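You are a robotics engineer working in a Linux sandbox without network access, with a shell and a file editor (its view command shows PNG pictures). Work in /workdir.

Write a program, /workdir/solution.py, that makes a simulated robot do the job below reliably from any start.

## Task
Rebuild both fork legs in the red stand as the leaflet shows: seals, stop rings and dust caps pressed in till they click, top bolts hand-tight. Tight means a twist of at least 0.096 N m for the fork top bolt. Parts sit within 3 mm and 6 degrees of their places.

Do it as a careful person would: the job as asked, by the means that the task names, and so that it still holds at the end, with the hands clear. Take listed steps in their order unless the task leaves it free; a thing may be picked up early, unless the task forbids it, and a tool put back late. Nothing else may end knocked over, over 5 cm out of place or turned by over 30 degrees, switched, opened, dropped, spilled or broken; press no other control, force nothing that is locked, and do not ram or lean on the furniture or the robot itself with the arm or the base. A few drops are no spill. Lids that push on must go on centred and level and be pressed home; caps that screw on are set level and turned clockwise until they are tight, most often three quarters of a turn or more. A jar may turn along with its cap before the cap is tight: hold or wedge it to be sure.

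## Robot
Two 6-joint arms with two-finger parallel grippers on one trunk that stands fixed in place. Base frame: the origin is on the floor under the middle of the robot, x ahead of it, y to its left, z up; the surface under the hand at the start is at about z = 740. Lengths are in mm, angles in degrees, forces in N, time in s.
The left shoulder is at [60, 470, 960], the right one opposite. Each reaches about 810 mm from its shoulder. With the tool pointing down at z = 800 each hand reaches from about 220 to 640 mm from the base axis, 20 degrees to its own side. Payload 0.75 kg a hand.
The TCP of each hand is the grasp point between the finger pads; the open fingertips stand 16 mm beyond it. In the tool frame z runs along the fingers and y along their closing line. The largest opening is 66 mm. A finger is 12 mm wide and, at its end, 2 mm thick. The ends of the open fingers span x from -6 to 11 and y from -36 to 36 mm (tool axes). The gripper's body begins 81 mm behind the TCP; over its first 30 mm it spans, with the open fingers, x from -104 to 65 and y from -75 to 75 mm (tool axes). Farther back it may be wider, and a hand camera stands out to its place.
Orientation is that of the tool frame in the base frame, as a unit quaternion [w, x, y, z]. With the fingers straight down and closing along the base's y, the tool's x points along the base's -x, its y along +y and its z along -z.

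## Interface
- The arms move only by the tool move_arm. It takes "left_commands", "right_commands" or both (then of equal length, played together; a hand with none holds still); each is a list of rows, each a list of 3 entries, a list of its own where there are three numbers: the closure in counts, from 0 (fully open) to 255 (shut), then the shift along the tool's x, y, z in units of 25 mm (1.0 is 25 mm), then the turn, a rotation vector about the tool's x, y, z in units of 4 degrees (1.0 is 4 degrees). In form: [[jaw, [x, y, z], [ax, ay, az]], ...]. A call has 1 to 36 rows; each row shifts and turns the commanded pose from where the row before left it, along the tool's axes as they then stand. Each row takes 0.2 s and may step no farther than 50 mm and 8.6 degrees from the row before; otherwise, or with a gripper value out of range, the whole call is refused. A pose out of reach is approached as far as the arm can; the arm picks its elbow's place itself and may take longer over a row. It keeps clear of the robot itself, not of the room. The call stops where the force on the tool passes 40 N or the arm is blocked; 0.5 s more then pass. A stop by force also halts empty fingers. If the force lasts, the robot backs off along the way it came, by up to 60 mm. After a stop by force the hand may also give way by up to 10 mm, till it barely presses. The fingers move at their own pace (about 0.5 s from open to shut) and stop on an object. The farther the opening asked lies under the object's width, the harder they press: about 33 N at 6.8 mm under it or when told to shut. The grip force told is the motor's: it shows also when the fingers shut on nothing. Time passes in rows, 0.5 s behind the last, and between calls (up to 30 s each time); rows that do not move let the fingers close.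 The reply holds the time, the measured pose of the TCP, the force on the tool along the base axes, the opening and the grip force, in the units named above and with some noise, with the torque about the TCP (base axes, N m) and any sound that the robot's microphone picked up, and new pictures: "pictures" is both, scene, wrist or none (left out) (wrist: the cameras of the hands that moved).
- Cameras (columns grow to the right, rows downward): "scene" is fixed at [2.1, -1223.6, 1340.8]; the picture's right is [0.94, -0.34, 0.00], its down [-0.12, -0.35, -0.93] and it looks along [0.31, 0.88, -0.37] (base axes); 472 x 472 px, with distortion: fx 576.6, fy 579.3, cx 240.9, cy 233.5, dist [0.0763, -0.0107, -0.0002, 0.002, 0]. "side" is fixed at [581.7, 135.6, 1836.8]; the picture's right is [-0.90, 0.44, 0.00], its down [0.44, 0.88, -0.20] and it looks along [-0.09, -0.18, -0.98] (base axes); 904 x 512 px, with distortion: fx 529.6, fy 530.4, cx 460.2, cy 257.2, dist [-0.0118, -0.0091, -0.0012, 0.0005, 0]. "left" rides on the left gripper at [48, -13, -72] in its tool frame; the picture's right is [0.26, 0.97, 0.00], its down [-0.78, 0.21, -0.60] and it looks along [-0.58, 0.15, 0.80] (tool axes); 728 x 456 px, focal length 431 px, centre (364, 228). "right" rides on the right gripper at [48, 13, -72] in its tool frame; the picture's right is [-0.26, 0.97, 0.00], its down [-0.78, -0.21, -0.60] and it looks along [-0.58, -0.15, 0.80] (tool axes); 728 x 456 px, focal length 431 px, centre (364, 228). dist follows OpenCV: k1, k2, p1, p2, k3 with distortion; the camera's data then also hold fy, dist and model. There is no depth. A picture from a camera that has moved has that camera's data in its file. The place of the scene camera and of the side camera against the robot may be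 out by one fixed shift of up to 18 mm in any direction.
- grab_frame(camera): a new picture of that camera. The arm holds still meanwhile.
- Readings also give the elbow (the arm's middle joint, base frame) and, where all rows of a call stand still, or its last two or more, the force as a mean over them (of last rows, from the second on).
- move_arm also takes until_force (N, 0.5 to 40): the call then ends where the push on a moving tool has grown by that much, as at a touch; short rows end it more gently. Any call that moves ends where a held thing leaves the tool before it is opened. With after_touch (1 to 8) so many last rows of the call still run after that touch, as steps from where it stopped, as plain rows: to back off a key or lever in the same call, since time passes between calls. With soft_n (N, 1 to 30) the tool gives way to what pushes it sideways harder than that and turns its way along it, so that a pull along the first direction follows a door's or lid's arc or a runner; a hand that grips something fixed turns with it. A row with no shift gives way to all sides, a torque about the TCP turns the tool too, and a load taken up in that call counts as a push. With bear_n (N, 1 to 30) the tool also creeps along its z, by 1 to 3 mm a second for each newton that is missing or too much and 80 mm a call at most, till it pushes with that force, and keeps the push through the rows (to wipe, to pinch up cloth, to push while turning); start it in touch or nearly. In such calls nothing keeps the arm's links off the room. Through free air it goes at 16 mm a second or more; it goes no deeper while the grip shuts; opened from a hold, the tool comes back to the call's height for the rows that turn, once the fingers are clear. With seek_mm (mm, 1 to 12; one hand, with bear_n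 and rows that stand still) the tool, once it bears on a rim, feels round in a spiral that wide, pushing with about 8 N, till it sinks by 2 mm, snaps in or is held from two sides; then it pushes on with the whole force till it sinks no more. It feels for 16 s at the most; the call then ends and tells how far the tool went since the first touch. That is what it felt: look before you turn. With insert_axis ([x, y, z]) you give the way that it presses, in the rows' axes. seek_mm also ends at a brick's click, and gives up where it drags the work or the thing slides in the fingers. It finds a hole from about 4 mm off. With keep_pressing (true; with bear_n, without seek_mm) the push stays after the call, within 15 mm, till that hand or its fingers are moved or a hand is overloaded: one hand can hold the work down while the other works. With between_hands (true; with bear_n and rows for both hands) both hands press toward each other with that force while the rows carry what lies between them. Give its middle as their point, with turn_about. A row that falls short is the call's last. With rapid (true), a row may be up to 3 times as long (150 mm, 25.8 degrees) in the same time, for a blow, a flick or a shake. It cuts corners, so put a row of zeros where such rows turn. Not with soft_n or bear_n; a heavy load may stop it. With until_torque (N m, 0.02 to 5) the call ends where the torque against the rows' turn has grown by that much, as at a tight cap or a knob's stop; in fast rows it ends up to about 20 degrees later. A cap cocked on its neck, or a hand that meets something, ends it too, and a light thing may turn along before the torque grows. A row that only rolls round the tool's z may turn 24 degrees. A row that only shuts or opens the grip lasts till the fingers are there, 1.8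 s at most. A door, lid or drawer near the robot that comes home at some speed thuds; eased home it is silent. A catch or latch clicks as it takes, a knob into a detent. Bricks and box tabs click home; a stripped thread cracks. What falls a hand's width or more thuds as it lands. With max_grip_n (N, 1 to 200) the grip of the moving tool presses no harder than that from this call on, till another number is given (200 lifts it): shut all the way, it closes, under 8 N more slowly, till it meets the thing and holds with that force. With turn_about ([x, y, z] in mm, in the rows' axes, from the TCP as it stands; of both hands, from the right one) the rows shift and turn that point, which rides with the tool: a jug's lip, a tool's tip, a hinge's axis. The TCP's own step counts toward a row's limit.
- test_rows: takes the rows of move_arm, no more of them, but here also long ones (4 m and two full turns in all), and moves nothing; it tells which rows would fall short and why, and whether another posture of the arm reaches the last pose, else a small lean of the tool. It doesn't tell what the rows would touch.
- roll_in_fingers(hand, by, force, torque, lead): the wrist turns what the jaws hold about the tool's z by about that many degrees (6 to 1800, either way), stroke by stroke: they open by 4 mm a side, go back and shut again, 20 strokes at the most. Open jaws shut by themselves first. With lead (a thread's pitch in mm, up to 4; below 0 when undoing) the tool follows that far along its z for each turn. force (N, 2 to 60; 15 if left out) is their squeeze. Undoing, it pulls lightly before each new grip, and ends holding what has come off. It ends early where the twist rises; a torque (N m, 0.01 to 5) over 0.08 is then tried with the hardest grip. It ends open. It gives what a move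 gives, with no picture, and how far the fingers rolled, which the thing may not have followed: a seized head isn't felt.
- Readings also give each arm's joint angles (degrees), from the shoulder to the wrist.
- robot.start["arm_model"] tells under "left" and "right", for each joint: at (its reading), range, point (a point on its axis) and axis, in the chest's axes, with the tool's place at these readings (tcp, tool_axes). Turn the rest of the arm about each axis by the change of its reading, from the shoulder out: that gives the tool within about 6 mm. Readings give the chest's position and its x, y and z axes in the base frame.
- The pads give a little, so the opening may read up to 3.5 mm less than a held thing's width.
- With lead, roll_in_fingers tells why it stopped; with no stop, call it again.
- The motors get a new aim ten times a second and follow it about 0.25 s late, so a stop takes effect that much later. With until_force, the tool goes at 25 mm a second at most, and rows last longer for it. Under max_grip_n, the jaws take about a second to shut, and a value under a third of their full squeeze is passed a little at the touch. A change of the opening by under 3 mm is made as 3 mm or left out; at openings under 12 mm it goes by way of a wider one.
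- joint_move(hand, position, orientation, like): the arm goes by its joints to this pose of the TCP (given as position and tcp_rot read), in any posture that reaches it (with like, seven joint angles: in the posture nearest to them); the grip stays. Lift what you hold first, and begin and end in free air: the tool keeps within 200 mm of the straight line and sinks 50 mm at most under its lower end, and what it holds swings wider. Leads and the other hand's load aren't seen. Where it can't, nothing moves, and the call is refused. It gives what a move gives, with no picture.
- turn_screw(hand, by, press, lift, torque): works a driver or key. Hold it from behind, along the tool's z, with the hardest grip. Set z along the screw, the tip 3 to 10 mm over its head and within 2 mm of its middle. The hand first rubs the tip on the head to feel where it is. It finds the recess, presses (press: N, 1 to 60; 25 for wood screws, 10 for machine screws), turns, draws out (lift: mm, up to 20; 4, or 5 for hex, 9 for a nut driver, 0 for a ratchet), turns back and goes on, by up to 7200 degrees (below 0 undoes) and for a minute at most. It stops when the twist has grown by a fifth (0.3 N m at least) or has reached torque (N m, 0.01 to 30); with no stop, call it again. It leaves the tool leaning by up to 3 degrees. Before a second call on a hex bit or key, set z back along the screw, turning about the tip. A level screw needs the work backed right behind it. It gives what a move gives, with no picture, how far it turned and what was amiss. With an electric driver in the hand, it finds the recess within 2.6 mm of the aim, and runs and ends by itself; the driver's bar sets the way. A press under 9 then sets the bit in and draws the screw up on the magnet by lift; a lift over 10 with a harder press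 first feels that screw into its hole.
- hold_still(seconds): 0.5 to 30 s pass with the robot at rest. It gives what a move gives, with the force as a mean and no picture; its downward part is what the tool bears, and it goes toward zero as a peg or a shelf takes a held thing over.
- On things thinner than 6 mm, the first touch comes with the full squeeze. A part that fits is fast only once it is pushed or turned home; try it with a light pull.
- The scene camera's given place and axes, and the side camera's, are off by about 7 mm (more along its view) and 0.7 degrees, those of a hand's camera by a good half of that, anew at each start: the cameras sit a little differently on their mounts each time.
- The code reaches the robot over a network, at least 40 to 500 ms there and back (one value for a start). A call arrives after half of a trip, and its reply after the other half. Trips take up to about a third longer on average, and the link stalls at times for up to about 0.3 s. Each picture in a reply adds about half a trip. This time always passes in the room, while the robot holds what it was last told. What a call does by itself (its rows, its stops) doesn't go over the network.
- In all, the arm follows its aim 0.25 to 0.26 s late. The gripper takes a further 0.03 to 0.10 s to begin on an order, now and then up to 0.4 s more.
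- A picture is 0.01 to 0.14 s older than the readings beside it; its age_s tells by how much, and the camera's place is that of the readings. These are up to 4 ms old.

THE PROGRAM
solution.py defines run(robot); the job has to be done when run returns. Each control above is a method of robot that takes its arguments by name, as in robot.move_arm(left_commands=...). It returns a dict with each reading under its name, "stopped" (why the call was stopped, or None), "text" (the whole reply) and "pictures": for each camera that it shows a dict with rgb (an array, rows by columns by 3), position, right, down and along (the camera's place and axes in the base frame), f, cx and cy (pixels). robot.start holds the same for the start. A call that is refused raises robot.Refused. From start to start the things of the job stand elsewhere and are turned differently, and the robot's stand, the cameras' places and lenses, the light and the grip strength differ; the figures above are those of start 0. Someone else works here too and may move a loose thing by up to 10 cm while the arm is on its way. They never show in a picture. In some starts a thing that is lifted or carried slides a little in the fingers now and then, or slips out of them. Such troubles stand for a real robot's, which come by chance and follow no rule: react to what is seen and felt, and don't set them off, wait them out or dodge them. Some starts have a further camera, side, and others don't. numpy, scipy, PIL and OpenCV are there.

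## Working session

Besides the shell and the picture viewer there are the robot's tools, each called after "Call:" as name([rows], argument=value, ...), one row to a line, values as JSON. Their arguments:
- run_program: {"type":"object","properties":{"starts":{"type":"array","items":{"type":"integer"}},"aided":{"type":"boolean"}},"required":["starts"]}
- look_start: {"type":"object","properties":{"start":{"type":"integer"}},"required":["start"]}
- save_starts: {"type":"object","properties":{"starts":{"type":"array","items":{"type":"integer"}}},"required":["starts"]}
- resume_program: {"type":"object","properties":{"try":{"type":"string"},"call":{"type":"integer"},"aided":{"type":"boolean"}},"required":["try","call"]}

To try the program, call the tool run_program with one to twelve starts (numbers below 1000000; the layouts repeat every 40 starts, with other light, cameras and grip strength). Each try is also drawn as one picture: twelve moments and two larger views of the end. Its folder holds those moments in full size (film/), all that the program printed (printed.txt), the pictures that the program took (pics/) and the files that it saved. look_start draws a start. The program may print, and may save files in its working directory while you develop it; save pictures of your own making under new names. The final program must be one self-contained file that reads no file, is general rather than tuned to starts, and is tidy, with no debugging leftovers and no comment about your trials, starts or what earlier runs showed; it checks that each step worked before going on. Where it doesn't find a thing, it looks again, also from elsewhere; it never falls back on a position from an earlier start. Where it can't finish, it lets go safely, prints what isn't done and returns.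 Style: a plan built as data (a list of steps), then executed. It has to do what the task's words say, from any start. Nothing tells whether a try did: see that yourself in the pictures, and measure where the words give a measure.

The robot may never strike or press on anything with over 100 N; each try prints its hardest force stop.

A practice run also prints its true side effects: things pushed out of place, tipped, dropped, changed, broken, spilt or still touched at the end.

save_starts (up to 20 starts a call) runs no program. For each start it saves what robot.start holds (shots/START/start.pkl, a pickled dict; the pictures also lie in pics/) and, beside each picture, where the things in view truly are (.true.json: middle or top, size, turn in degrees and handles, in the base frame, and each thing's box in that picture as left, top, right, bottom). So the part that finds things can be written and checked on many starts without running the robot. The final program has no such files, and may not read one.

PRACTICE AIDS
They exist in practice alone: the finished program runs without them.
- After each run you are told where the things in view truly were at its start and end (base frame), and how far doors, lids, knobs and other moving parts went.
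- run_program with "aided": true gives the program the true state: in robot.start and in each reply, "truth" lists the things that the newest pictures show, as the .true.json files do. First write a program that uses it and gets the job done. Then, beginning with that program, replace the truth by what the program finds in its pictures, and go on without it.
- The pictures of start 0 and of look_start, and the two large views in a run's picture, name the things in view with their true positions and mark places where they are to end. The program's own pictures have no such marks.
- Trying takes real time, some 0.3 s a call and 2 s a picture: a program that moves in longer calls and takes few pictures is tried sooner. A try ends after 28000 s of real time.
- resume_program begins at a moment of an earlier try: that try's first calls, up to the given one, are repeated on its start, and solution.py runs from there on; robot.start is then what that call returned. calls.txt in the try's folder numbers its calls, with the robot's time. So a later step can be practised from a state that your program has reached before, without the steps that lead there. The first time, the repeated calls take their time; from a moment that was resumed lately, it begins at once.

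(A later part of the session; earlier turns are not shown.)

```bash
cd /workdir; cat src/30_arm.py
```

```text
# ---------------------------------------------------------------------------------------------------- moving an arm

USUAL_PLAY = np.array([0.16, 0.9, 0.25, 0.12, 0.17, 0.1])
USUAL_SAG = np.array([0, -0.4, -0.2, 0, -0.15, 0])
STIFFNESS = np.array([0.75, 4.6, 4.0, 0.55, 0.9, 0.2])
TRAVEL_ROOM = 16.0
STRETCHED = 76.0
UNSTRETCH = np.array([0, 0, 30.0, 0, 10, 0])
SWEEP = np.array([1, 1, 0.8, 0.4, 0.5, 0.3])
NO_LOAD = np.zeros((0, 4))


class Trouble(Exception):
    """A step went wrong; it is tried again from a fresh look."""


class Stopped(Trouble):
    """A move through free air was stopped."""


class NoWay(Trouble):
    """A posture cannot be reached through free air."""


def jaw_for(gap):
    return int(np.clip(round(255 * (1 - gap / FULL_GAP)), 0, 255))


def read_pose(reply, hand):
    w, x, y, z = reply[hand + "_tcp_rot"]
    return frame(np.array(reply[hand + "_position"]) - SHOULDER[hand], Rotation.from_quat([x, y, z, w]).as_matrix())


class Arm:
    """One arm. Joint angles q are as read; the true pose in the kit's frame follows from offsets and base.

    held is the part in its fingers, with the pose in the tool's frame, and lost is a part as it was when it left them
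    unasked. claims are postures that the arm is about to take, and shunned ones have led to a trouble.
    """

    def __init__(self, robot, hand, room):
        self.robot, self.hand, self.room = robot, hand, room
        self.other = None
        self.base = SHOULDER[hand].copy()
        self.offsets = np.zeros(6)
        self.sag, self.slack, self.heading = USUAL_SAG.copy(), USUAL_PLAY.copy(), np.zeros(6)
        self.jaw, self.clicks = 0, 0
        self.held, self.lost, self.claims, self.shunned = None, None, [], []
        self.random = np.random.default_rng(1)
        self.take_in(robot.start)
        self.command, self.aim = read_pose(robot.start, hand), self.q

    def take_in(self, reply):
        """Joins the coarse joint readings with the finer reading of the tool's place."""
        self.clicks += any(sound in reply.get("text", "") for sound in ("snap", "click"))
        self.gap, self.grip_force = reply[self.hand + "_finger_gap"], reply[self.hand + "_grasp_force"]
        self.force = np.array(reply[self.hand + "_contact_force"], float)
        q = np.array(reply[self.hand + "_joint angles"])[[0, 1, 3, 4, 5, 6]] * READING_SIGN[self.hand]
        told, model = read_pose(reply, self.hand), forward(q)[0]
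        weight = np.array([0.6, 0.6, 0.6, 1, 1, 1])
        miss = np.r_[told[:3, 3] - model[:3, 3], turn_vector(told[:3, :3] @ model[:3, :3].T)]
        self.q = q + np.linalg.lstsq(np.vstack([jacobian(q) * weight[:, None], np.eye(6)]),
                                     np.r_[miss * weight, np.zeros(6)], rcond=None)[0]

    def pose_at(self, q):
        return shifted(forward(q + self.offsets)[0], self.base)

    @property
    def pose(self):
        return self.pose_at(self.q)

    def joints_for(self, pose):
        return backward(shifted(pose, -self.base)) - self.offsets

    # -- keeping clear

    @property
    def load(self):
        if self.held is None:
            return NO_LOAD
        shape = self.held.shape
        points = np.vstack([circle(shape.radius, z, 8) for z in np.linspace(shape.bottom, shape.top, 2 + int(shape.length / 14))])
        return np.c_[carry(self.held.pose, points), np.zeros(len(points))]

    def balls(self, q, gap=None, loaded=True):
        """Centres and radii of balls that cover fingers, load, hand and arm, for rows of joint angles."""
        pose, elbow, wrist = forward(np.atleast_2d(q) + self.offsets)
        hand = np.vstack([finger_balls(self.gap if gap is None else gap), self.load if loaded else NO_LOAD, BODY_BALLS])
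        share = np.linspace(0, 1, 7)[None, :, None]
        links = np.concatenate([elbow[:, None] + share * (wrist - elbow)[:, None], share[:, 2:] * elbow[:, None]], 1)
        return (np.concatenate([carry(pose, hand[:, :3]), links], 1) + self.base,
                np.r_[hand[:, 3], np.full(7, 38.0), np.full(5, 50.0)])

    def apart(self, q, their_q):
        """For rows of joint angles, the room between this arm and the other one in any of its given postures."""
        def thinned(arm, rows):
            centres, radii = arm.balls(rows)
            used = (radii > 5) | (np.arange(len(radii)) % 5 == 0)
            return centres[:, used], radii[used]

        (centres, radii), (theirs, their_radii) = thinned(self, q), thinned(self.other, their_q)
        between = cdist(centres.reshape(-1, 3), theirs.reshape(-1, 3)) - np.tile(their_radii, len(theirs))
        return (between.min(1).reshape(centres.shape[:2]) - radii).min(1)

    def clearance(self, q):
        """For rows of joint angles, the room that the arm has. The hand keeps off the upper arm and the waist's axis."""
        q = np.atleast_2d(q)
        (centres, radii), (_, elbow, wrist) = self.balls(q), forward(q)
        hand, upper = centres[:, :-12] - self.base, unit(elbow)[:, None]
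        beside = norm(hand - upper * np.clip((hand * upper).sum(-1, keepdims=True), 0, 300)) - radii[:-12]
        ahead = (wrist * about(2, q[:, 0])[:, :, 0]).sum(1)
        return np.minimum.reduce([(self.room.distance(centres) - radii).min(1), beside.min(1) - 55, ahead - 100,
                                  self.apart(q, np.array([self.other.q] + self.other.claims)) - 10])

    def dislike(self, q):
        """A cost for postures near those that have led to a trouble."""
        return sum(6.0 * (np.abs(q - bad).max(-1) < 20) for bad in self.shunned)

    def advance(self, a, b, need):
        """How far the straight way from a to b is free."""
        path = np.linspace(a, b, int(np.abs(b - a) @ SWEEP / 1.6) + 3)
        for first in range(1, len(path), 16):
            piece = path[first:first + 16]
            free = self.clearance(piece) >= need(piece)
            if not free.all():
                return path[max(first + free.argmin() - 3, 0)]
        return b

    def route(self, goal):
        """Joint waypoints to the goal: straight, by way of a lift, or by two random trees that grow toward each other."""
        start, ends = self.q, np.array([self.q, goal])
        at_ends = self.clearance(ends)
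        if at_ends[1] < -4:
            raise NoWay("the goal of the %s arm is not free" % self.hand)

        def need(q):
            return np.minimum(TRAVEL_ROOM, (at_ends - 2 + 0.5 * np.abs(q[:, None] - ends) @ SWEEP).min(1))

        def grow(tree, q, origin=None):
            if origin is None:
                origin = int(np.argmin([np.abs(node - q) @ SWEEP for node, _ in tree]))
            reached = self.advance(tree[origin][0], q, need)
            if reached is q or np.abs(reached - tree[origin][0]) @ SWEEP > 3:
                tree.append((reached, origin))
            return reached is q

        def joined_at(i, j):
            return self.shortened(self.branch(trees[0], i)[::-1] + self.branch(trees[1], j), need)

        trees = [[(end, None)] for end in (start, goal)]
        if self.advance(start, goal, need) is goal:
            return [goal]
        for tree in trees:
            for up, back in ((40, 0), (100, 20), (180, 50), (260, 90), (330, 130)):
                pose = self.pose_at(tree[0][0])
                q = self.joints_for(shifted(pose, Z * up - back * unit((pose[:3, 3] - self.base) * [1, 1, 0])))
                if joint_room(q) < 0 or not grow(tree, q, len(tree) - 1):
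                    break
        for i, j in sorted(itertools.product(range(len(trees[0])), range(len(trees[1]))), key=sum)[1:]:
            if self.advance(trees[0][i][0], trees[1][j][0], need) is trees[1][j][0]:
                return joined_at(i, j)
        for attempt in range(500):
            tree, other = trees[attempt % 2], trees[1 - attempt % 2]
            near = start + (goal - start) * self.random.uniform(0, 1, 6) if attempt % 4 < 2 else tree[0][0]
            count = len(tree)
            grow(tree, np.clip(near + self.random.normal(0, 25, 6) - [0, 10, 0, 0, 0, 0], JOINT_LOW + UNSTRETCH, JOINT_HIGH))
            if len(tree) > count and grow(other, tree[-1][0]):
                return joined_at(len(trees[0]) - 1, len(trees[1]) - 1)
        raise NoWay("no free way for the %s arm" % self.hand)

    @staticmethod
    def branch(tree, index):
        nodes = []
        while index is not None:
            node, index = tree[index]
            nodes.append(node)
        return nodes

    def shortened(self, nodes, need):
        path, i = [], 0
        while i < len(nodes) - 1:
            i = next(j for j in range(len(nodes) - 1, i, -1)
                     if j == i + 1 or self.advance(nodes[i], nodes[j], need) is nodes[j])
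            path.append(nodes[i])
        return path

    # -- commands

    def send(self, **arguments):
        try:
            reply = self.robot.move_arm(**arguments)
        except self.robot.Refused as refusal:
            raise Trouble("a move was refused: %s" % refusal)
        self.take_in(reply)
        self.other.take_in(reply)
        return reply

    def play(self, aims, **options):
        """Sends joint aims as rows and keeps track of the commanded pose. Gives the reason of a stop, if any."""
        rows, poses, pose = [], [], self.command
        for goal in forward(np.array(aims))[0]:
            spin = turn_vector(pose[:3, :3].T @ goal[:3, :3])
            count = int(max(norm(goal[:3, 3] - pose[:3, 3]) / 49, norm(spin) / 8.5)) + 1
            step = (goal[:3, 3] - pose[:3, 3]) / count
            for _ in range(count):
                rows.append([int(self.jaw), (step @ pose[:3, :3] / 25).tolist(), (spin / count / 4).tolist()])
                pose = frame(pose[:3, 3] + step, pose[:3, :3] @ turn(spin / count))
                poses.append(pose)
        self.aim = aims[-1]
        for first in range(0, len(rows), 36):
            reply = self.send(**{self.hand + "_commands": rows[first:first + 36]}, **options)
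            self.command = poses[first:first + 36][-1]
            if reply["stopped"]:
                self.command, self.aim = read_pose(reply, self.hand), self.q
                return reply["stopped"]
            if self.hand + " hand out of reach" in reply["text"] and norm(self.command[:3, 3] - forward(self.q)[0][:3, 3]) > 25:
                self.shunned.append(aims[-1])
                self.aim = self.q
                return "kept from its way"
        return None

    def lose(self):
        self.lost, self.held = Part(self.held.kind, self.pose @ self.held.pose), None
        raise Trouble("the %s is no longer in the %s hand" % (self.lost.kind, self.hand))

    def feels_held(self):
        """Whether opening and grip force fit the part that the hand is thought to hold."""
        return 1.2 * self.held.shape.radius < self.gap < 2 * self.held.shape.radius + 3 and self.grip_force > 0.45

    def follow(self, path, touching=False, **options):
        """Leads the joints along a path. Each aim runs ahead by the slack that friction leaves, and by the sag.

        In free air both are learnt from what falls short, and a stop is a trouble. In touch a stop is told instead.
        """
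        start = self.q
        moves = np.diff(np.vstack([start, path]), axis=0)
        ways = np.sign(moves) * (np.abs(moves) * len(path) > 0.02)
        aims = list(path + self.sag + ways * self.slack)
        aims[-1] += 0.4 * self.slack * [0, ways[-1, 1] == 0, 0, 0, 0, 0]
        stopped = self.play([(self.aim + aims[0]) / 2] + aims + [aims[-1]] * 2 + [path[-1] + self.sag], **options)
        if stopped and "left the tool" in stopped and self.held:
            self.play([self.aim] * 3)
            if not self.feels_held():
                self.lose()
        way = ways[-1]
        short = (path[-1] - self.q) * np.abs(way)
        short += 0.04 * way * ((self.q - start) * way < 0.015)
        if not touching:
            if stopped:
                raise Stopped("the %s arm was %s" % (self.hand, stopped))
            reverse = (way * self.heading < 0) & (np.abs(path[-1] - start) < 2)
            self.slack = np.clip(self.slack + 0.2 * short * way * reverse, 0.6 * USUAL_PLAY, 1.7 * USUAL_PLAY)
            self.sag = self.sag + np.clip(np.where(reverse, 0.3, 0.5) * short, -0.7, 0.7)
        self.heading = np.where(way == 0, self.heading, way)
        return stopped

    def paced(self, waypoints, haste):
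        """A path through waypoints that starts and ends gently and slows down where the elbow is stretched."""
        path = [self.q]
        for waypoint in waypoints:
            start, shares = path[-1], np.linspace(0, 1, 30)
            q = start + np.outer(shares, waypoint - start)
            poses = forward(q)[0]
            rows = np.maximum(norm(np.diff(poses[:, :3, 3], axis=0)) / 42,
                              norm(turn_vector(np.swapaxes(poses[:-1, :3, :3], 1, 2) @ poses[1:, :3, :3])) / 8.0)
            clock = np.r_[0, np.cumsum(rows / (haste * np.clip((q[1:, 2] - 38) / 42, 0.2, 1)) + 1e-6)]
            ticks = np.linspace(0, clock[-1], int(clock[-1]) + 3)[1:]
            path += list(start + np.outer(np.interp(ticks, clock, shares), waypoint - start))
        return np.array([path[0] + 0.3 * (path[1] - path[0])] + path[1:-1]
                        + [path[-1] + share * (path[-2] - path[-1]) for share in (0.4, 0.1, 0)])

    def travel(self, goal):
        """Goes to joint angles through free air. A stretched arm may read its own friction as a push, and goes on slower."""
        drift = 0.6 * (self.sag - USUAL_SAG)
        self.aim, self.sag = self.aim - drift, self.sag - drift
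        for haste in (1.0, 0.5, 0.4, 0.3, 0.3, 0.3, 0.3, 0.3):
            try:
                self.follow(self.paced(self.route(goal), haste))
                return
            except Stopped as stop:
                if self.q[2] > STRETCHED or "force" not in str(stop):
                    raise
        raise Trouble("the %s arm does not get on" % self.hand)

    def travel_to_any(self, goals):
        """Goes to the first of some postures to which there is a way. Tells whether there was one."""
        for goal in goals:
            try:
                self.travel(goal)
                return True
            except NoWay:
                self.shunned.append(goal)
        return False

    def glide(self, goal, pace=8.0, **options):
        """Goes straight to a pose, at so many mm a row."""
        start = self.pose
        count = int(max(norm(goal[:3, 3] - start[:3, 3]) / pace,
                        norm(turn_vector(start[:3, :3].T @ goal[:3, :3])) / 5)) + 1
        shares = np.r_[np.arange(1, count), count - 0.3, count] / count
        path = self.joints_for(np.array([blend(start, goal, share) for share in shares]))
        if np.abs(np.diff(np.vstack([self.q, path]), axis=0)).max() > 25 or path[:, 2].min() < 14:
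            raise Trouble("the %s arm cannot go straight to its goal" % self.hand)
        return self.follow(path, **options)

    def settle(self, goal, point=np.zeros(3), within=0.5, height=1.0, lean=0.7, tries=10):
        """Nudges as few joints as will do till a point of the tool is where the goal pose has it, or something is in the way."""
        sag, weight = self.sag, 1 / np.array([within, within, height, lean, lean, lean])
        for left in range(tries, -1, -1):
            pose = self.pose
            miss = np.r_[carry(goal, point) - carry(pose, point), turn_vector(goal[:3, :3] @ pose[:3, :3].T)]
            if norm(miss[:2]) < within and abs(miss[2]) < height and norm(miss[3:]) < lean:
                return True
            if np.abs(self.sag - sag).max() > 1.1:
                self.sag = sag
                self.play([self.q + sag])
                return False
            moves = jacobian(self.q + self.offsets)
            moves[:3] += np.cross(np.radians(moves[3:].T), pose[:3, :3] @ point).T
            best = None
            for used in itertools.product((0, 1), repeat=6):
                m = moves * weight[:, None] * used
                change = np.linalg.solve(m.T @ m + np.eye(6), m.T @ (miss * weight))
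                cost = ((m @ change - miss * weight) ** 2).sum() + change @ change + (0.04 * norm(m.T)) @ (0.04 * norm(m.T))
                best = (cost, change) if best is None or cost < best[0] else best
            if left:
                self.follow(self.q + best[1][None])
        return False

    def clear_off(self, distance=45.0):
        """Leaves what the empty fingers are at, by the freest of a few straight ways."""
        pose = self.pose
        back = -unit(pose[:3, 2] * [1, 1, 0])
        ways = unit([back + 0.15 * Z, 0.4 * Z - pose[:3, 2], Z])
        paths = [self.joints_for(shifted(np.tile(pose, (7, 1, 1)), np.outer(np.linspace(0, distance, 7), way))) for way in ways]
        room = [np.minimum(self.clearance(path), 12).sum() + 10 * min(joint_room(path).min(), 0)
                - 10 * max(np.abs(np.diff(path, axis=0)).max() - 15, 0) for path in paths]
        self.follow(np.clip(paths[np.argmax(room)][1:], JOINT_LOW - 4, JOINT_HIGH + 4), touching=True)

    def dipped(self, q, point, depth):
        """Joint angles with the shoulder alone turned so far that a point of the tool sinks by a depth."""
        reach = norm((carry(self.pose_at(q), point) - self.base)[:2])
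        return q + [0, np.degrees(depth / reach), 0, 0, 0, 0]

    def dip(self, point, depth):
        """Lowers a point of the tool by the shoulder alone: friction holds the other joints exactly as they are."""
        return self.follow(np.linspace(self.q, self.dipped(self.q, point, depth), int(abs(depth) / 2) + 3)[1:], touching=True)

    def give(self, point, force):
        """How far the joints give way to a force that the tool exerts at a point."""
        lever = self.pose[:3, :3] @ point
        moves = jacobian(self.q + self.offsets)
        return (np.degrees(moves[:3].T @ force) + moves[3:].T @ np.cross(lever, force)) / 1000 / STIFFNESS

    def push(self, point, forces):
        """Pushes straight down at a point of the tool with one force after the other, till something clicks."""
        aim, clicks, trim = self.aim, self.clicks, np.zeros(3)
        for force in forces:
            if self.play([aim + self.give(point, -Z * force - trim)] * 2):
                return
            if self.clicks > clicks:
                break
            trim += 0.6 * np.clip(Z * force - self.force, -7, 7)
        self.play([(aim + self.aim) / 2, aim, aim])

    def set_gap(self, gap, rows=1, **options):
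        self.jaw = jaw_for(gap)
        if self.play([self.aim] * rows, **options):
            self.play([self.aim] * rows, **options)
```

```bash
cd /workdir; cat src/40_vision.py src/50_calibration.py
```

```text
# ---------------------------------------------------------------------------------------------------- pictures

NOMINAL_MOUNT = {
    hand: frame([48.3, -12.7 * s, -72.6], Rotation.from_matrix(
        [[0.256 * s, -0.7757, -0.5768], [0.9667, 0.2054 * s, 0.1529 * s], [0, -0.5967, 0.8024]]).as_matrix())
    for hand, s in SIDE.items()}
FINGER_HULL = ConvexHull(
    [[-1.3, -0.1, 15.8], [8.5, -0.1, 15.8], [8.5, 2.2, 15.8], [-1.3, 2.2, 15.8], [-17.8, 4.5, -30], [15.7, 3.5, -20],
     [15.7, 17.7, -20], [-15, 21, -30]] + [[x, y, z] for x, z in ((-27, -52), (24, -42), (28, -52)) for y in (4, 27)]
).equations
HAND_HULL = ConvexHull([[x, y, z] for x, w, z in ((-30, 75, -60), (30, 75, -60), (-115, 22, -95), (65, 30, -72),
                                                 (-115, 22, -120), (65, 30, -120), (-35, 35, -230), (35, 35, -230))
                        for y in (-w, w)]).equations


def crosses(hull, eye, points, margin):
    """Whether the line from the eye to each point passes through a convex body, grown by a margin."""
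    start = hull[:, :3] @ eye + hull[:, 3] - margin
    rate = (points - eye) @ hull[:, :3].T
    with np.errstate(divide="ignore", invalid="ignore"):
        t = -start / rate
    return np.where(rate < 0, t, 0).max(1, initial=0) < np.where(rate >= 0, t, 1).min(1, initial=1)


class View:
    """One picture of a hand camera, with the posture of both arms at that moment."""

    def __init__(self, arm, picture):
        self.arm, self.q, self.gap = arm, arm.q.copy(), arm.gap
        self.other_q, self.other_gap = arm.other.q.copy(), arm.other.gap
        self.rgb, self.focal = picture["rgb"], picture["f"]
        self.middle = np.array([picture["cx"], picture["cy"]], float) - 0.5
        self.image = cv2.GaussianBlur(np.sqrt(self.rgb.astype(np.float32)), (0, 0), 0.7)
        self.camera, self.mask, self.paints = arm.pose @ arm.mount, None, None

    @property
    def tool(self):
        return self.camera @ inverse(self.arm.mount)

    def move(self, by):
        """Corrects the camera's place, and that of its arm with it."""
        self.camera, self.arm.base = shifted(self.camera, by), self.arm.base + by

    def pixels(self, seen):
        """Pixels of points that are given in the camera's frame."""
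        return self.middle + self.focal * seen[..., :2] / np.maximum(seen[..., 2:], 1.0)

    def project(self, points):
        return self.pixels(carry(inverse(self.camera), points))

    def rays(self, pixels):
        flat = (np.atleast_2d(pixels) - self.middle) / self.focal
        return unit(np.c_[flat, np.ones(len(flat))] @ self.camera[:3, :3].T)

    def in_frame(self, points, border=5):
        seen = carry(inverse(self.camera), points)
        uv = self.pixels(seen)
        return (seen[:, 2] > 12) & np.all(uv > border, 1) & np.all(uv < np.array(self.rgb.shape[1::-1]) - border, 1)

    def shows(self, points, bodies=(), margin=0.8, border=5):
        """Which points are in the picture and hidden neither by a hand nor by one of the bodies (shape, pose)."""
        clear, eye = self.in_frame(points, border), self.camera[:3, 3]
        for tool, gap, own in ((self.tool, self.gap, True), (self.arm.other.pose_at(self.other_q), self.other_gap, False)):
            local, origin = carry(inverse(tool), points[clear]), carry(inverse(tool), eye)
            hidden = np.zeros(len(local), bool) if own else crosses(HAND_HULL, origin, local, 3)
            for mirror in ([1, 1, 1], [1, -1, 1]):
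                hidden |= crosses(FINGER_HULL, origin * mirror - Y * gap / 2, local * mirror - Y * gap / 2, margin)
            clear[clear] = ~hidden
        for shape, pose in bodies:
            clear[clear] = ~shape.hides(carry(inverse(pose), eye), carry(inverse(pose), points[clear]))
        return clear

    def open_mask(self):
        """1 where the picture looks past both hands, else 0."""
        if self.mask is None:
            rows, columns = self.rgb.shape[:2]
            pixels = np.stack(np.meshgrid(np.arange(3.5, columns, 8), np.arange(3.5, rows, 8)), -1)
            clear = self.shows(self.camera[:3, 3] + 600 * self.rays(pixels.reshape(-1, 2)), margin=2, border=0)
            self.mask = np.kron(clear.reshape(pixels.shape[:2]), np.ones((8, 8))).astype(np.float32)
        return self.mask


def sample(image, pixels):
    flat = np.asarray(pixels, np.float32).reshape(-1, 2)
    rows = max(1, -(-len(flat) // 4096))
    padded = np.resize(flat, (rows * 4096, 2)).reshape(rows, 4096, 2) if rows > 1 else flat[None]
    values = cv2.remap(image, padded, None, cv2.INTER_LINEAR, borderMode=cv2.BORDER_REPLICATE)
    return values.reshape((-1,) + image.shape[2:])[:len(flat)].reshape(np.shape(pixels)[:-1] + image.shape[2:])


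# ---------------------------------------------------------------------------------------------------- fitting edges

EDGE_STEP = 0.5
FAINT_EDGE = 0.3


class Edges:
    """Edge points of a model in one view. place(x) gives the model's frame in the camera's for parameters x.

    The outline of a dark coil is closed by taking the darkest colour over one pitch.
    """

    def __init__(self, view, points, tangents, place, pitch=0.0):
        self.view, self.points, self.tangents, self.place, self.pitch = view, points, tangents, place, pitch

    def measure(self, x, reach):
        """Normal shift of each point per parameter, and the edge strength along its normal."""
        view, pose = self.view, self.place(x)
        uv = view.pixels(carry(pose, self.points))
        step = 100 * (view.pixels(carry(pose, self.points + 0.01 * self.tangents)) - uv)
        along = unit(step)
        normal = along[:, ::-1] * [1, -1]
        nudged = np.array([self.place(x + 0.01 * e) for e in np.eye(len(x))])
        rates = 100 * ((view.pixels(carry(nudged, self.points)) - uv) * normal).sum(-1).T
        offsets = np.arange(-reach - 1, reach + 1.1, EDGE_STEP)
        line = uv[:, None] + offsets[:, None] * normal[:, None]
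        if self.pitch:
            step = step * self.pitch * np.abs(self.tangents[:, 2:])
            colours = np.min([sample(view.image, line + k * step[:, None]) for k in np.linspace(-0.55, 0.55, 12)], 0)
        else:
            colours = np.mean([sample(view.image, line + k * along[:, None]) for k in (-1.2, 0, 1.2)], 0)
        return rates, norm(colours[:, 4:] - colours[:, :-4])


def edge_peaks(strength):
    """Where along each normal the strength has a peak, in steps, and how trustworthy that peak is."""
    before, here, after = np.roll(strength, 1, 1), strength, np.roll(strength, -1, 1)
    peak = (here >= before) & (here > after) & (here > FAINT_EDGE)
    peak[:, [0, -1]] = False
    place = np.arange(strength.shape[1]) + 0.5 * (before - after) / np.minimum(before - 2 * here + after, -1e-6)
    return place, peak * here / (here + 1.0)


def search_edges(rates, trust, centre, spread, random):
    """The change of the parameters that lays most model points on edges, by a narrowing random search."""
    picked = np.linspace(0, len(rates) - 1, min(len(rates), 300)).astype(int)
    rates, trust, middle = rates[picked].astype(np.float32), trust[picked].astype(np.float32), trust.shape[1] // 2
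    rows = np.arange(len(rates)) * trust.shape[1]
    stiffness = (rates * spread).T @ (rates * spread) / len(rates)
    trials = np.vstack([np.zeros(len(spread)), centre + spread * random.normal(size=(3000, len(spread)))])
    width = np.sqrt(np.trace(stiffness))
    for keep in (60, 30, 12, 4, 1):
        width = max(width / 2.2, 0.8)
        steps = np.arange(-int(3 * width / EDGE_STEP), int(3 * width / EDGE_STEP) + 1)
        table = np.max([np.roll(trust, k, 1) * np.exp(-0.5 * (k * EDGE_STEP / width) ** 2) for k in steps], 0)
        table[:, [0, -1]] = 0
        index = np.clip(np.rint(trials.astype(np.float32) @ rates.T / EDGE_STEP).astype(int) + middle, 0, 2 * middle)
        score = table.ravel()[index + rows].mean(1) - 0.004 * (((trials - centre) / spread) ** 2).sum(1)
        best = trials[np.argsort(-score)[:keep]]
        scatter = np.linalg.cholesky(np.linalg.inv(stiffness * 4 / width ** 2 + 4 * np.eye(len(spread))))
        trials = np.vstack([best, np.repeat(best, 1200 // keep, 0)
                            + spread * (random.normal(size=(1200 // keep * keep, len(spread))) @ scatter.T)])
    return best[0]


def fit_edges(model, spread, reaches=(12, 4, 2), start=None):
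    """Fits parameters (0 give or take spread) so that the edges of model(x) meet those in the pictures.

    Gives the parameters, the share of model points that met an edge, and their number.
    """
    spread, random = np.asarray(spread, float), np.random.default_rng(0)
    x = np.zeros(len(spread)) if start is None else np.array(start, float)
    for reach in reaches:
        measured = [edges.measure(x, reach) for edges in model(x) if len(edges.points)]
        if sum(len(rates) for rates, _ in measured) < 12:
            return x, 0.0, 0
        rates = np.vstack([m[0] for m in measured])
        place, trust = edge_peaks(np.vstack([m[1] for m in measured]))
        place = (place - place.shape[1] // 2) * EDGE_STEP
        change = search_edges(rates, trust, -x, spread, random) if reach > 4 else np.zeros(len(x))
        for window in (min(reach / 2, 1.8), 1.0, 0.7, 0.7):
            apart = place - (rates @ change)[:, None]
            weight = trust / (1 + (apart / window) ** 2) ** 2
            pick = (np.arange(len(rates)), weight.argmax(1))
            w = weight[pick] * min(1.0, 300 / len(rates)) ** 0.5 / 0.5
            change = np.linalg.solve((rates.T * w) @ rates + np.diag(spread ** -2.0),
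                                     rates.T @ (w * place[pick]) - x / spread ** 2)
        x = x + change
    met = (trust[pick] > 0) & (np.abs(apart[pick]) < 1.0)
    return x, met.mean(), int(met.sum())


def nudge(x):
    return frame(x[:3], turn(x[3:6]))


def body_edges(view, shape, pose, others, place, stretch=np.eye(3)):
    """The edges of a body at a pose that the view shows, but for those right before the lens."""
    eye = carry(inverse(pose), view.camera[:3, 3])
    points, tangents = shape.edges(eye)
    points = points @ stretch
    clear = view.shows(carry(pose, points), others) & (norm(points - eye) > 50)
    return Edges(view, points[clear], tangents[clear], place, shape.pitch)


def fit_body(views, shape, pose, spread, pivot=None, others=(), reaches=(12, 4, 2), stretch=np.eye(3)):
    """Refines a body's pose. It may shift and turn by about spread along the axes of the pivot frame."""
    pivot = frame(pose[:3, 3]) if pivot is None else pivot
    local = inverse(pivot) @ pose

    def model(x):
        for view in views:
            ahead = inverse(view.camera) @ pivot
            yield body_edges(view, shape, pivot @ nudge(x) @ local, others,
                             lambda y, ahead=ahead: ahead @ nudge(y) @ local, stretch)

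    x, share, count = fit_edges(model, spread, reaches)
    return pivot @ nudge(x) @ local, share, count


def anchor(view, shape, pose, others=()):
    """Corrects a view's place by a body whose pose is known. Tells whether that body was seen."""
    found, share, count = fit_body([view], shape, pose, [1.3, 1.3, 0.9, 0.01, 0.01, 0.01], others=others)
    if share > 0.4 and count > 20:
        view.move(pose[:3, 3] - found[:3, 3])
    return share > 0.4 and count > 20


def fit_together(views, known, shape, pose, spread, pivot, stretch=np.eye(3)):
    """Refines the places of all views and the pose of a body at once, against a known body (shape, pose)."""
    local, firsts = inverse(pivot) @ pose, [view.camera for view in views]

    def model(x):
        body = pivot @ nudge(x) @ local
        for k, view in enumerate(views):
            def ahead(y, k=k):
                return inverse(shifted(firsts[k], y[6 + 3 * k:9 + 3 * k]))

            view.camera = inverse(ahead(x))
            yield body_edges(view, shape, body, [known], lambda y, ahead=ahead: ahead(y) @ pivot @ nudge(y) @ local, stretch)
            yield body_edges(view, *known, [(shape, body)], lambda y, ahead=ahead: ahead(y) @ known[1])

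    x, _, _ = fit_edges(model, np.r_[spread, np.full(3 * len(views), 0.7)], (3, 2))
    for k, view in enumerate(views):
        view.camera = firsts[k]
        view.move(x[6 + 3 * k:9 + 3 * k])
    return pivot @ nudge(x) @ local
# ---------------------------------------------------------------------------------------------------- finding the kit

# Joint offsets, the shoulder's place against the kit, and the shift and turn of the camera's mount.
CALIBRATION_SPREAD = np.array([1.2] * 6 + [300, 300, 2] + [3] * 3 + [1] * 3)
KIT_BLOCKS = [((290.4, -379, TABLE), (599.6, 379, TRAY)), ((290.4, 378.8, 767.9), (599.6, 389.6, 767.9)),
              ((290.4, -389.6, 767.9), (599.6, -378.8, 767.9)), ((400.1, -99.8, 751.5), (529.9, 99.8, 760.8))]
LABEL = ((403.4, -35.4, 761.5), (414.8, 35.4, 761.5))
FINGER_LINES = (((-1.27, -0.07, 15.84), (-17.77, 4.56, -30)), ((-1.27, -0.07, 15.84), (8.49, -0.07, 15.84)),
                ((8.49, 2.14, 15.84), (15.7, 17.74, -20)))
LEGS = [(SHAPES["leg"], frame(LEG[hand])) for hand in HANDS]
STAND = [(Shape((0, 761, 0), (24, 761, 0), (24, 925, 0), (0, 925, 0)), frame([465, y, 0])) for y in (-60, -20, 20, 60)]


def block_edges(low, high, eye, spacing):
    """The edges of a block's top, and those at its foot that face the eye."""
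    corners = np.array([[low[0], low[1], 0], [high[0], low[1], 0], [high[0], high[1], 0], [low[0], high[1], 0]])
    pieces = []
    for a, b in zip(corners, np.roll(corners, -1, 0)):
        facing = np.cross(unit(b - a), Z) @ unit(eye - a - Z * low[2]) > 0.15 and high[2] > low[2]
        pieces += [line_points(a + Z * z, b + Z * z, spacing) for z in (high[2], low[2])[:1 + facing] if norm(b - a) > 11]
    return joined(pieces)


def kit_edges(view):
    """Edge points of the tray, the stand and what the tray keeps in its holders, as far as the view shows them."""
    eye = view.camera[:3, 3]
    points, tangents = joined([block_edges(*block, eye, 6) for block in KIT_BLOCKS] + [block_edges(*LABEL, eye, 3)])
    open_air = (np.abs(points[:, 1]) != 379) | (points[:, 2] > 760)
    pieces = [(points[open_air], tangents[open_air])]
    bodies = [(SHAPES[kind], holder_pose(kind, hand)) for kind in ("washer", "tube") for hand in HANDS]
    for shape, pose in bodies + LEGS:
        if view.in_frame(carry(pose, shape.profile[:, 1:2] * Z), -60).any():
            points, tangents = shape.edges(carry(inverse(pose), eye))
            step = 1 + (shape is not SHAPES["leg"])
            pieces.append((carry(pose, points[::step]), tangents[::step] @ pose[:3, :3].T))
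    points, tangents = joined(pieces)
    clear = view.shows(points, STAND + LEGS, 2) & (norm(points - eye) < 650)
    return points[clear], tangents[clear]


def finger_edges(view):
    pieces = [line_points((np.array(a) + Y * view.gap / 2) * mirror, (np.array(b) + Y * view.gap / 2) * mirror, 2.5)
              for a, b in FINGER_LINES for mirror in ([1, 1, 1], [1, -1, 1])]
    points, tangents = joined(pieces)
    clear = view.in_frame(carry(view.tool, points))
    return points[clear], tangents[clear]


def floor_picture(view, image, low, high, cell, height):
    """An image of the view laid out at a height over tray and table: the points, the values there and where it is seen."""
    grid = np.stack(np.meshgrid(np.arange(low[0], high[0], cell), np.arange(low[1], high[1], cell), indexing="ij"), -1)
    points = np.dstack([grid, floor_at(grid) + height])
    pixels = view.project(points.reshape(-1, 3)).reshape(points.shape[:2] + (2,))
    ahead = (points - view.camera[:3, 3]) @ view.camera[:3, 2] > 20
    seen = ahead & (sample(np.pad(view.open_mask()[1:-1, 1:-1], 1), pixels) > 0.99)
    return points, sample(image, pixels), seen


def match_colours(view, slack):
    """Shifts and turns a view till the green tray, the red plate and the wood round them lie where they belong."""
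    rgb = cv2.blur(view.rgb.astype(np.float32), (5, 5))
    redness = np.clip((rgb[..., 0] - rgb[..., 1]) / (rgb.sum(2) + 60), -0.05, 0.22)
    cell, low, high = 4.0, np.array([254, -440]), np.array([626, 440])
    margin = cell * int(slack / cell)
    camera, best = view.camera, (-np.inf, view.camera)
    for angle in np.arange(-6, 6.1, 1.5):
        view.camera = frame(camera[:3, 3], about(2, angle) @ camera[:3, :3])
        points, values, seen = floor_picture(view, redness, low - margin, high + margin, cell, 4)
        kit = points[int(margin / cell):-int(margin / cell), int(margin / cell):-int(margin / cell)]
        on_tray = (np.abs(kit[..., 0] - 445) < 155) & (np.abs(kit[..., 1]) < 390)
        on_plate = (np.abs(kit[..., 0] - 465) < 65) & (np.abs(kit[..., 1]) < 100)
        expected = np.where(on_plate, 2.0, np.where(on_tray, -1.0, 1.0)).astype(np.float32)
        scores = cv2.matchTemplate(np.where(seen, values - 0.01, 0).astype(np.float32), expected, cv2.TM_CCORR)
        shift = np.array(np.unravel_index(scores.argmax(), scores.shape)) * cell - margin
        if scores.max() > best[0]:
            best = (scores.max(), shifted(view.camera, np.r_[-shift, 0]))
    view.camera = best[1]


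def place_view(view, spread, reaches):
    """Corrects a view's camera pose by the kit's edges. Gives the share and the number of edge points met."""
    first = view.camera
    distance = np.median(norm(kit_edges(view)[0] - first[:3, 3]).tolist() or [300])
    pivot = first @ frame(distance * unit([0, -0.2, 1]))
    ahead = inverse(first) @ pivot

    def model(x):
        view.camera = pivot @ inverse(nudge(x)) @ inverse(ahead)
        yield Edges(view, *kit_edges(view), lambda y: ahead @ nudge(y) @ inverse(pivot))

    x, share, count = fit_edges(model, spread, reaches)
    view.camera = pivot @ inverse(nudge(x)) @ inverse(ahead)
    return share, count


class Calibration:
    """Learns from views of the kit where an arm stands and by how much its readings and its camera are off."""

    def __init__(self, arm, kit):
        self.arm, self.views, self.marks = arm, [], []
        self.adopt(np.r_[np.zeros(6), -kit, np.zeros(6)])

    def mount(self, x):
        return NOMINAL_MOUNT[self.arm.hand] @ nudge(x[9:])

    def camera(self, x, view):
        return shifted(forward(view.q + x[:6])[0], SHOULDER[self.arm.hand] + x[6:9]) @ self.mount(x)

    def adopt(self, x):
        self.x, self.arm.offsets, self.arm.mount = x, x[:6], self.mount(x)
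        self.arm.base = SHOULDER[self.arm.hand] + x[6:9]
        for view in self.views:
            view.camera = self.camera(x, view)

    def add(self, view, slack):
        """Takes in a view if the kit is found in it, within about slack of where it is expected."""
        first = view.camera
        for by_colour in (False, True)[slack > 20:]:
            view.camera = first
            if by_colour:
                match_colours(view, max(slack, 40))
            share, count = place_view(view, [4, 4, 6, 2, 2, 1.2], (28, 12, 4, 2))
            if share > 0.45 and count > 60:
                break
        else:
            view.camera = first
            return False
        points = kit_edges(view)[0]
        points = points[np.linspace(0, len(points) - 1, 30).astype(int)]
        self.views.append(view)
        self.marks.append((points, view.project(points)))

        def misses(x):
            off = [v.pixels(carry(inverse(self.camera(x, v)), p)) - uv for v, (p, uv) in zip(self.views, self.marks)]
            return np.r_[np.ravel(off) / 2, x / CALIBRATION_SPREAD]

        self.adopt(least_squares(misses, self.x, loss="soft_l1", x_scale=CALIBRATION_SPREAD).x)
        return True

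    def refine(self):
        """Fits all that is unknown to the edges of the kit and of the fingers in all views at once."""
        def model(x):
            self.adopt(x)
            for view in self.views:
                yield Edges(view, *kit_edges(view), lambda y, view=view: inverse(self.camera(y, view)))
                yield Edges(view, *finger_edges(view), lambda y: inverse(self.mount(y)))

        x, share, _ = fit_edges(model, CALIBRATION_SPREAD, (4, 4, 3, 2), self.x)
        self.adopt(x)
        return share
```

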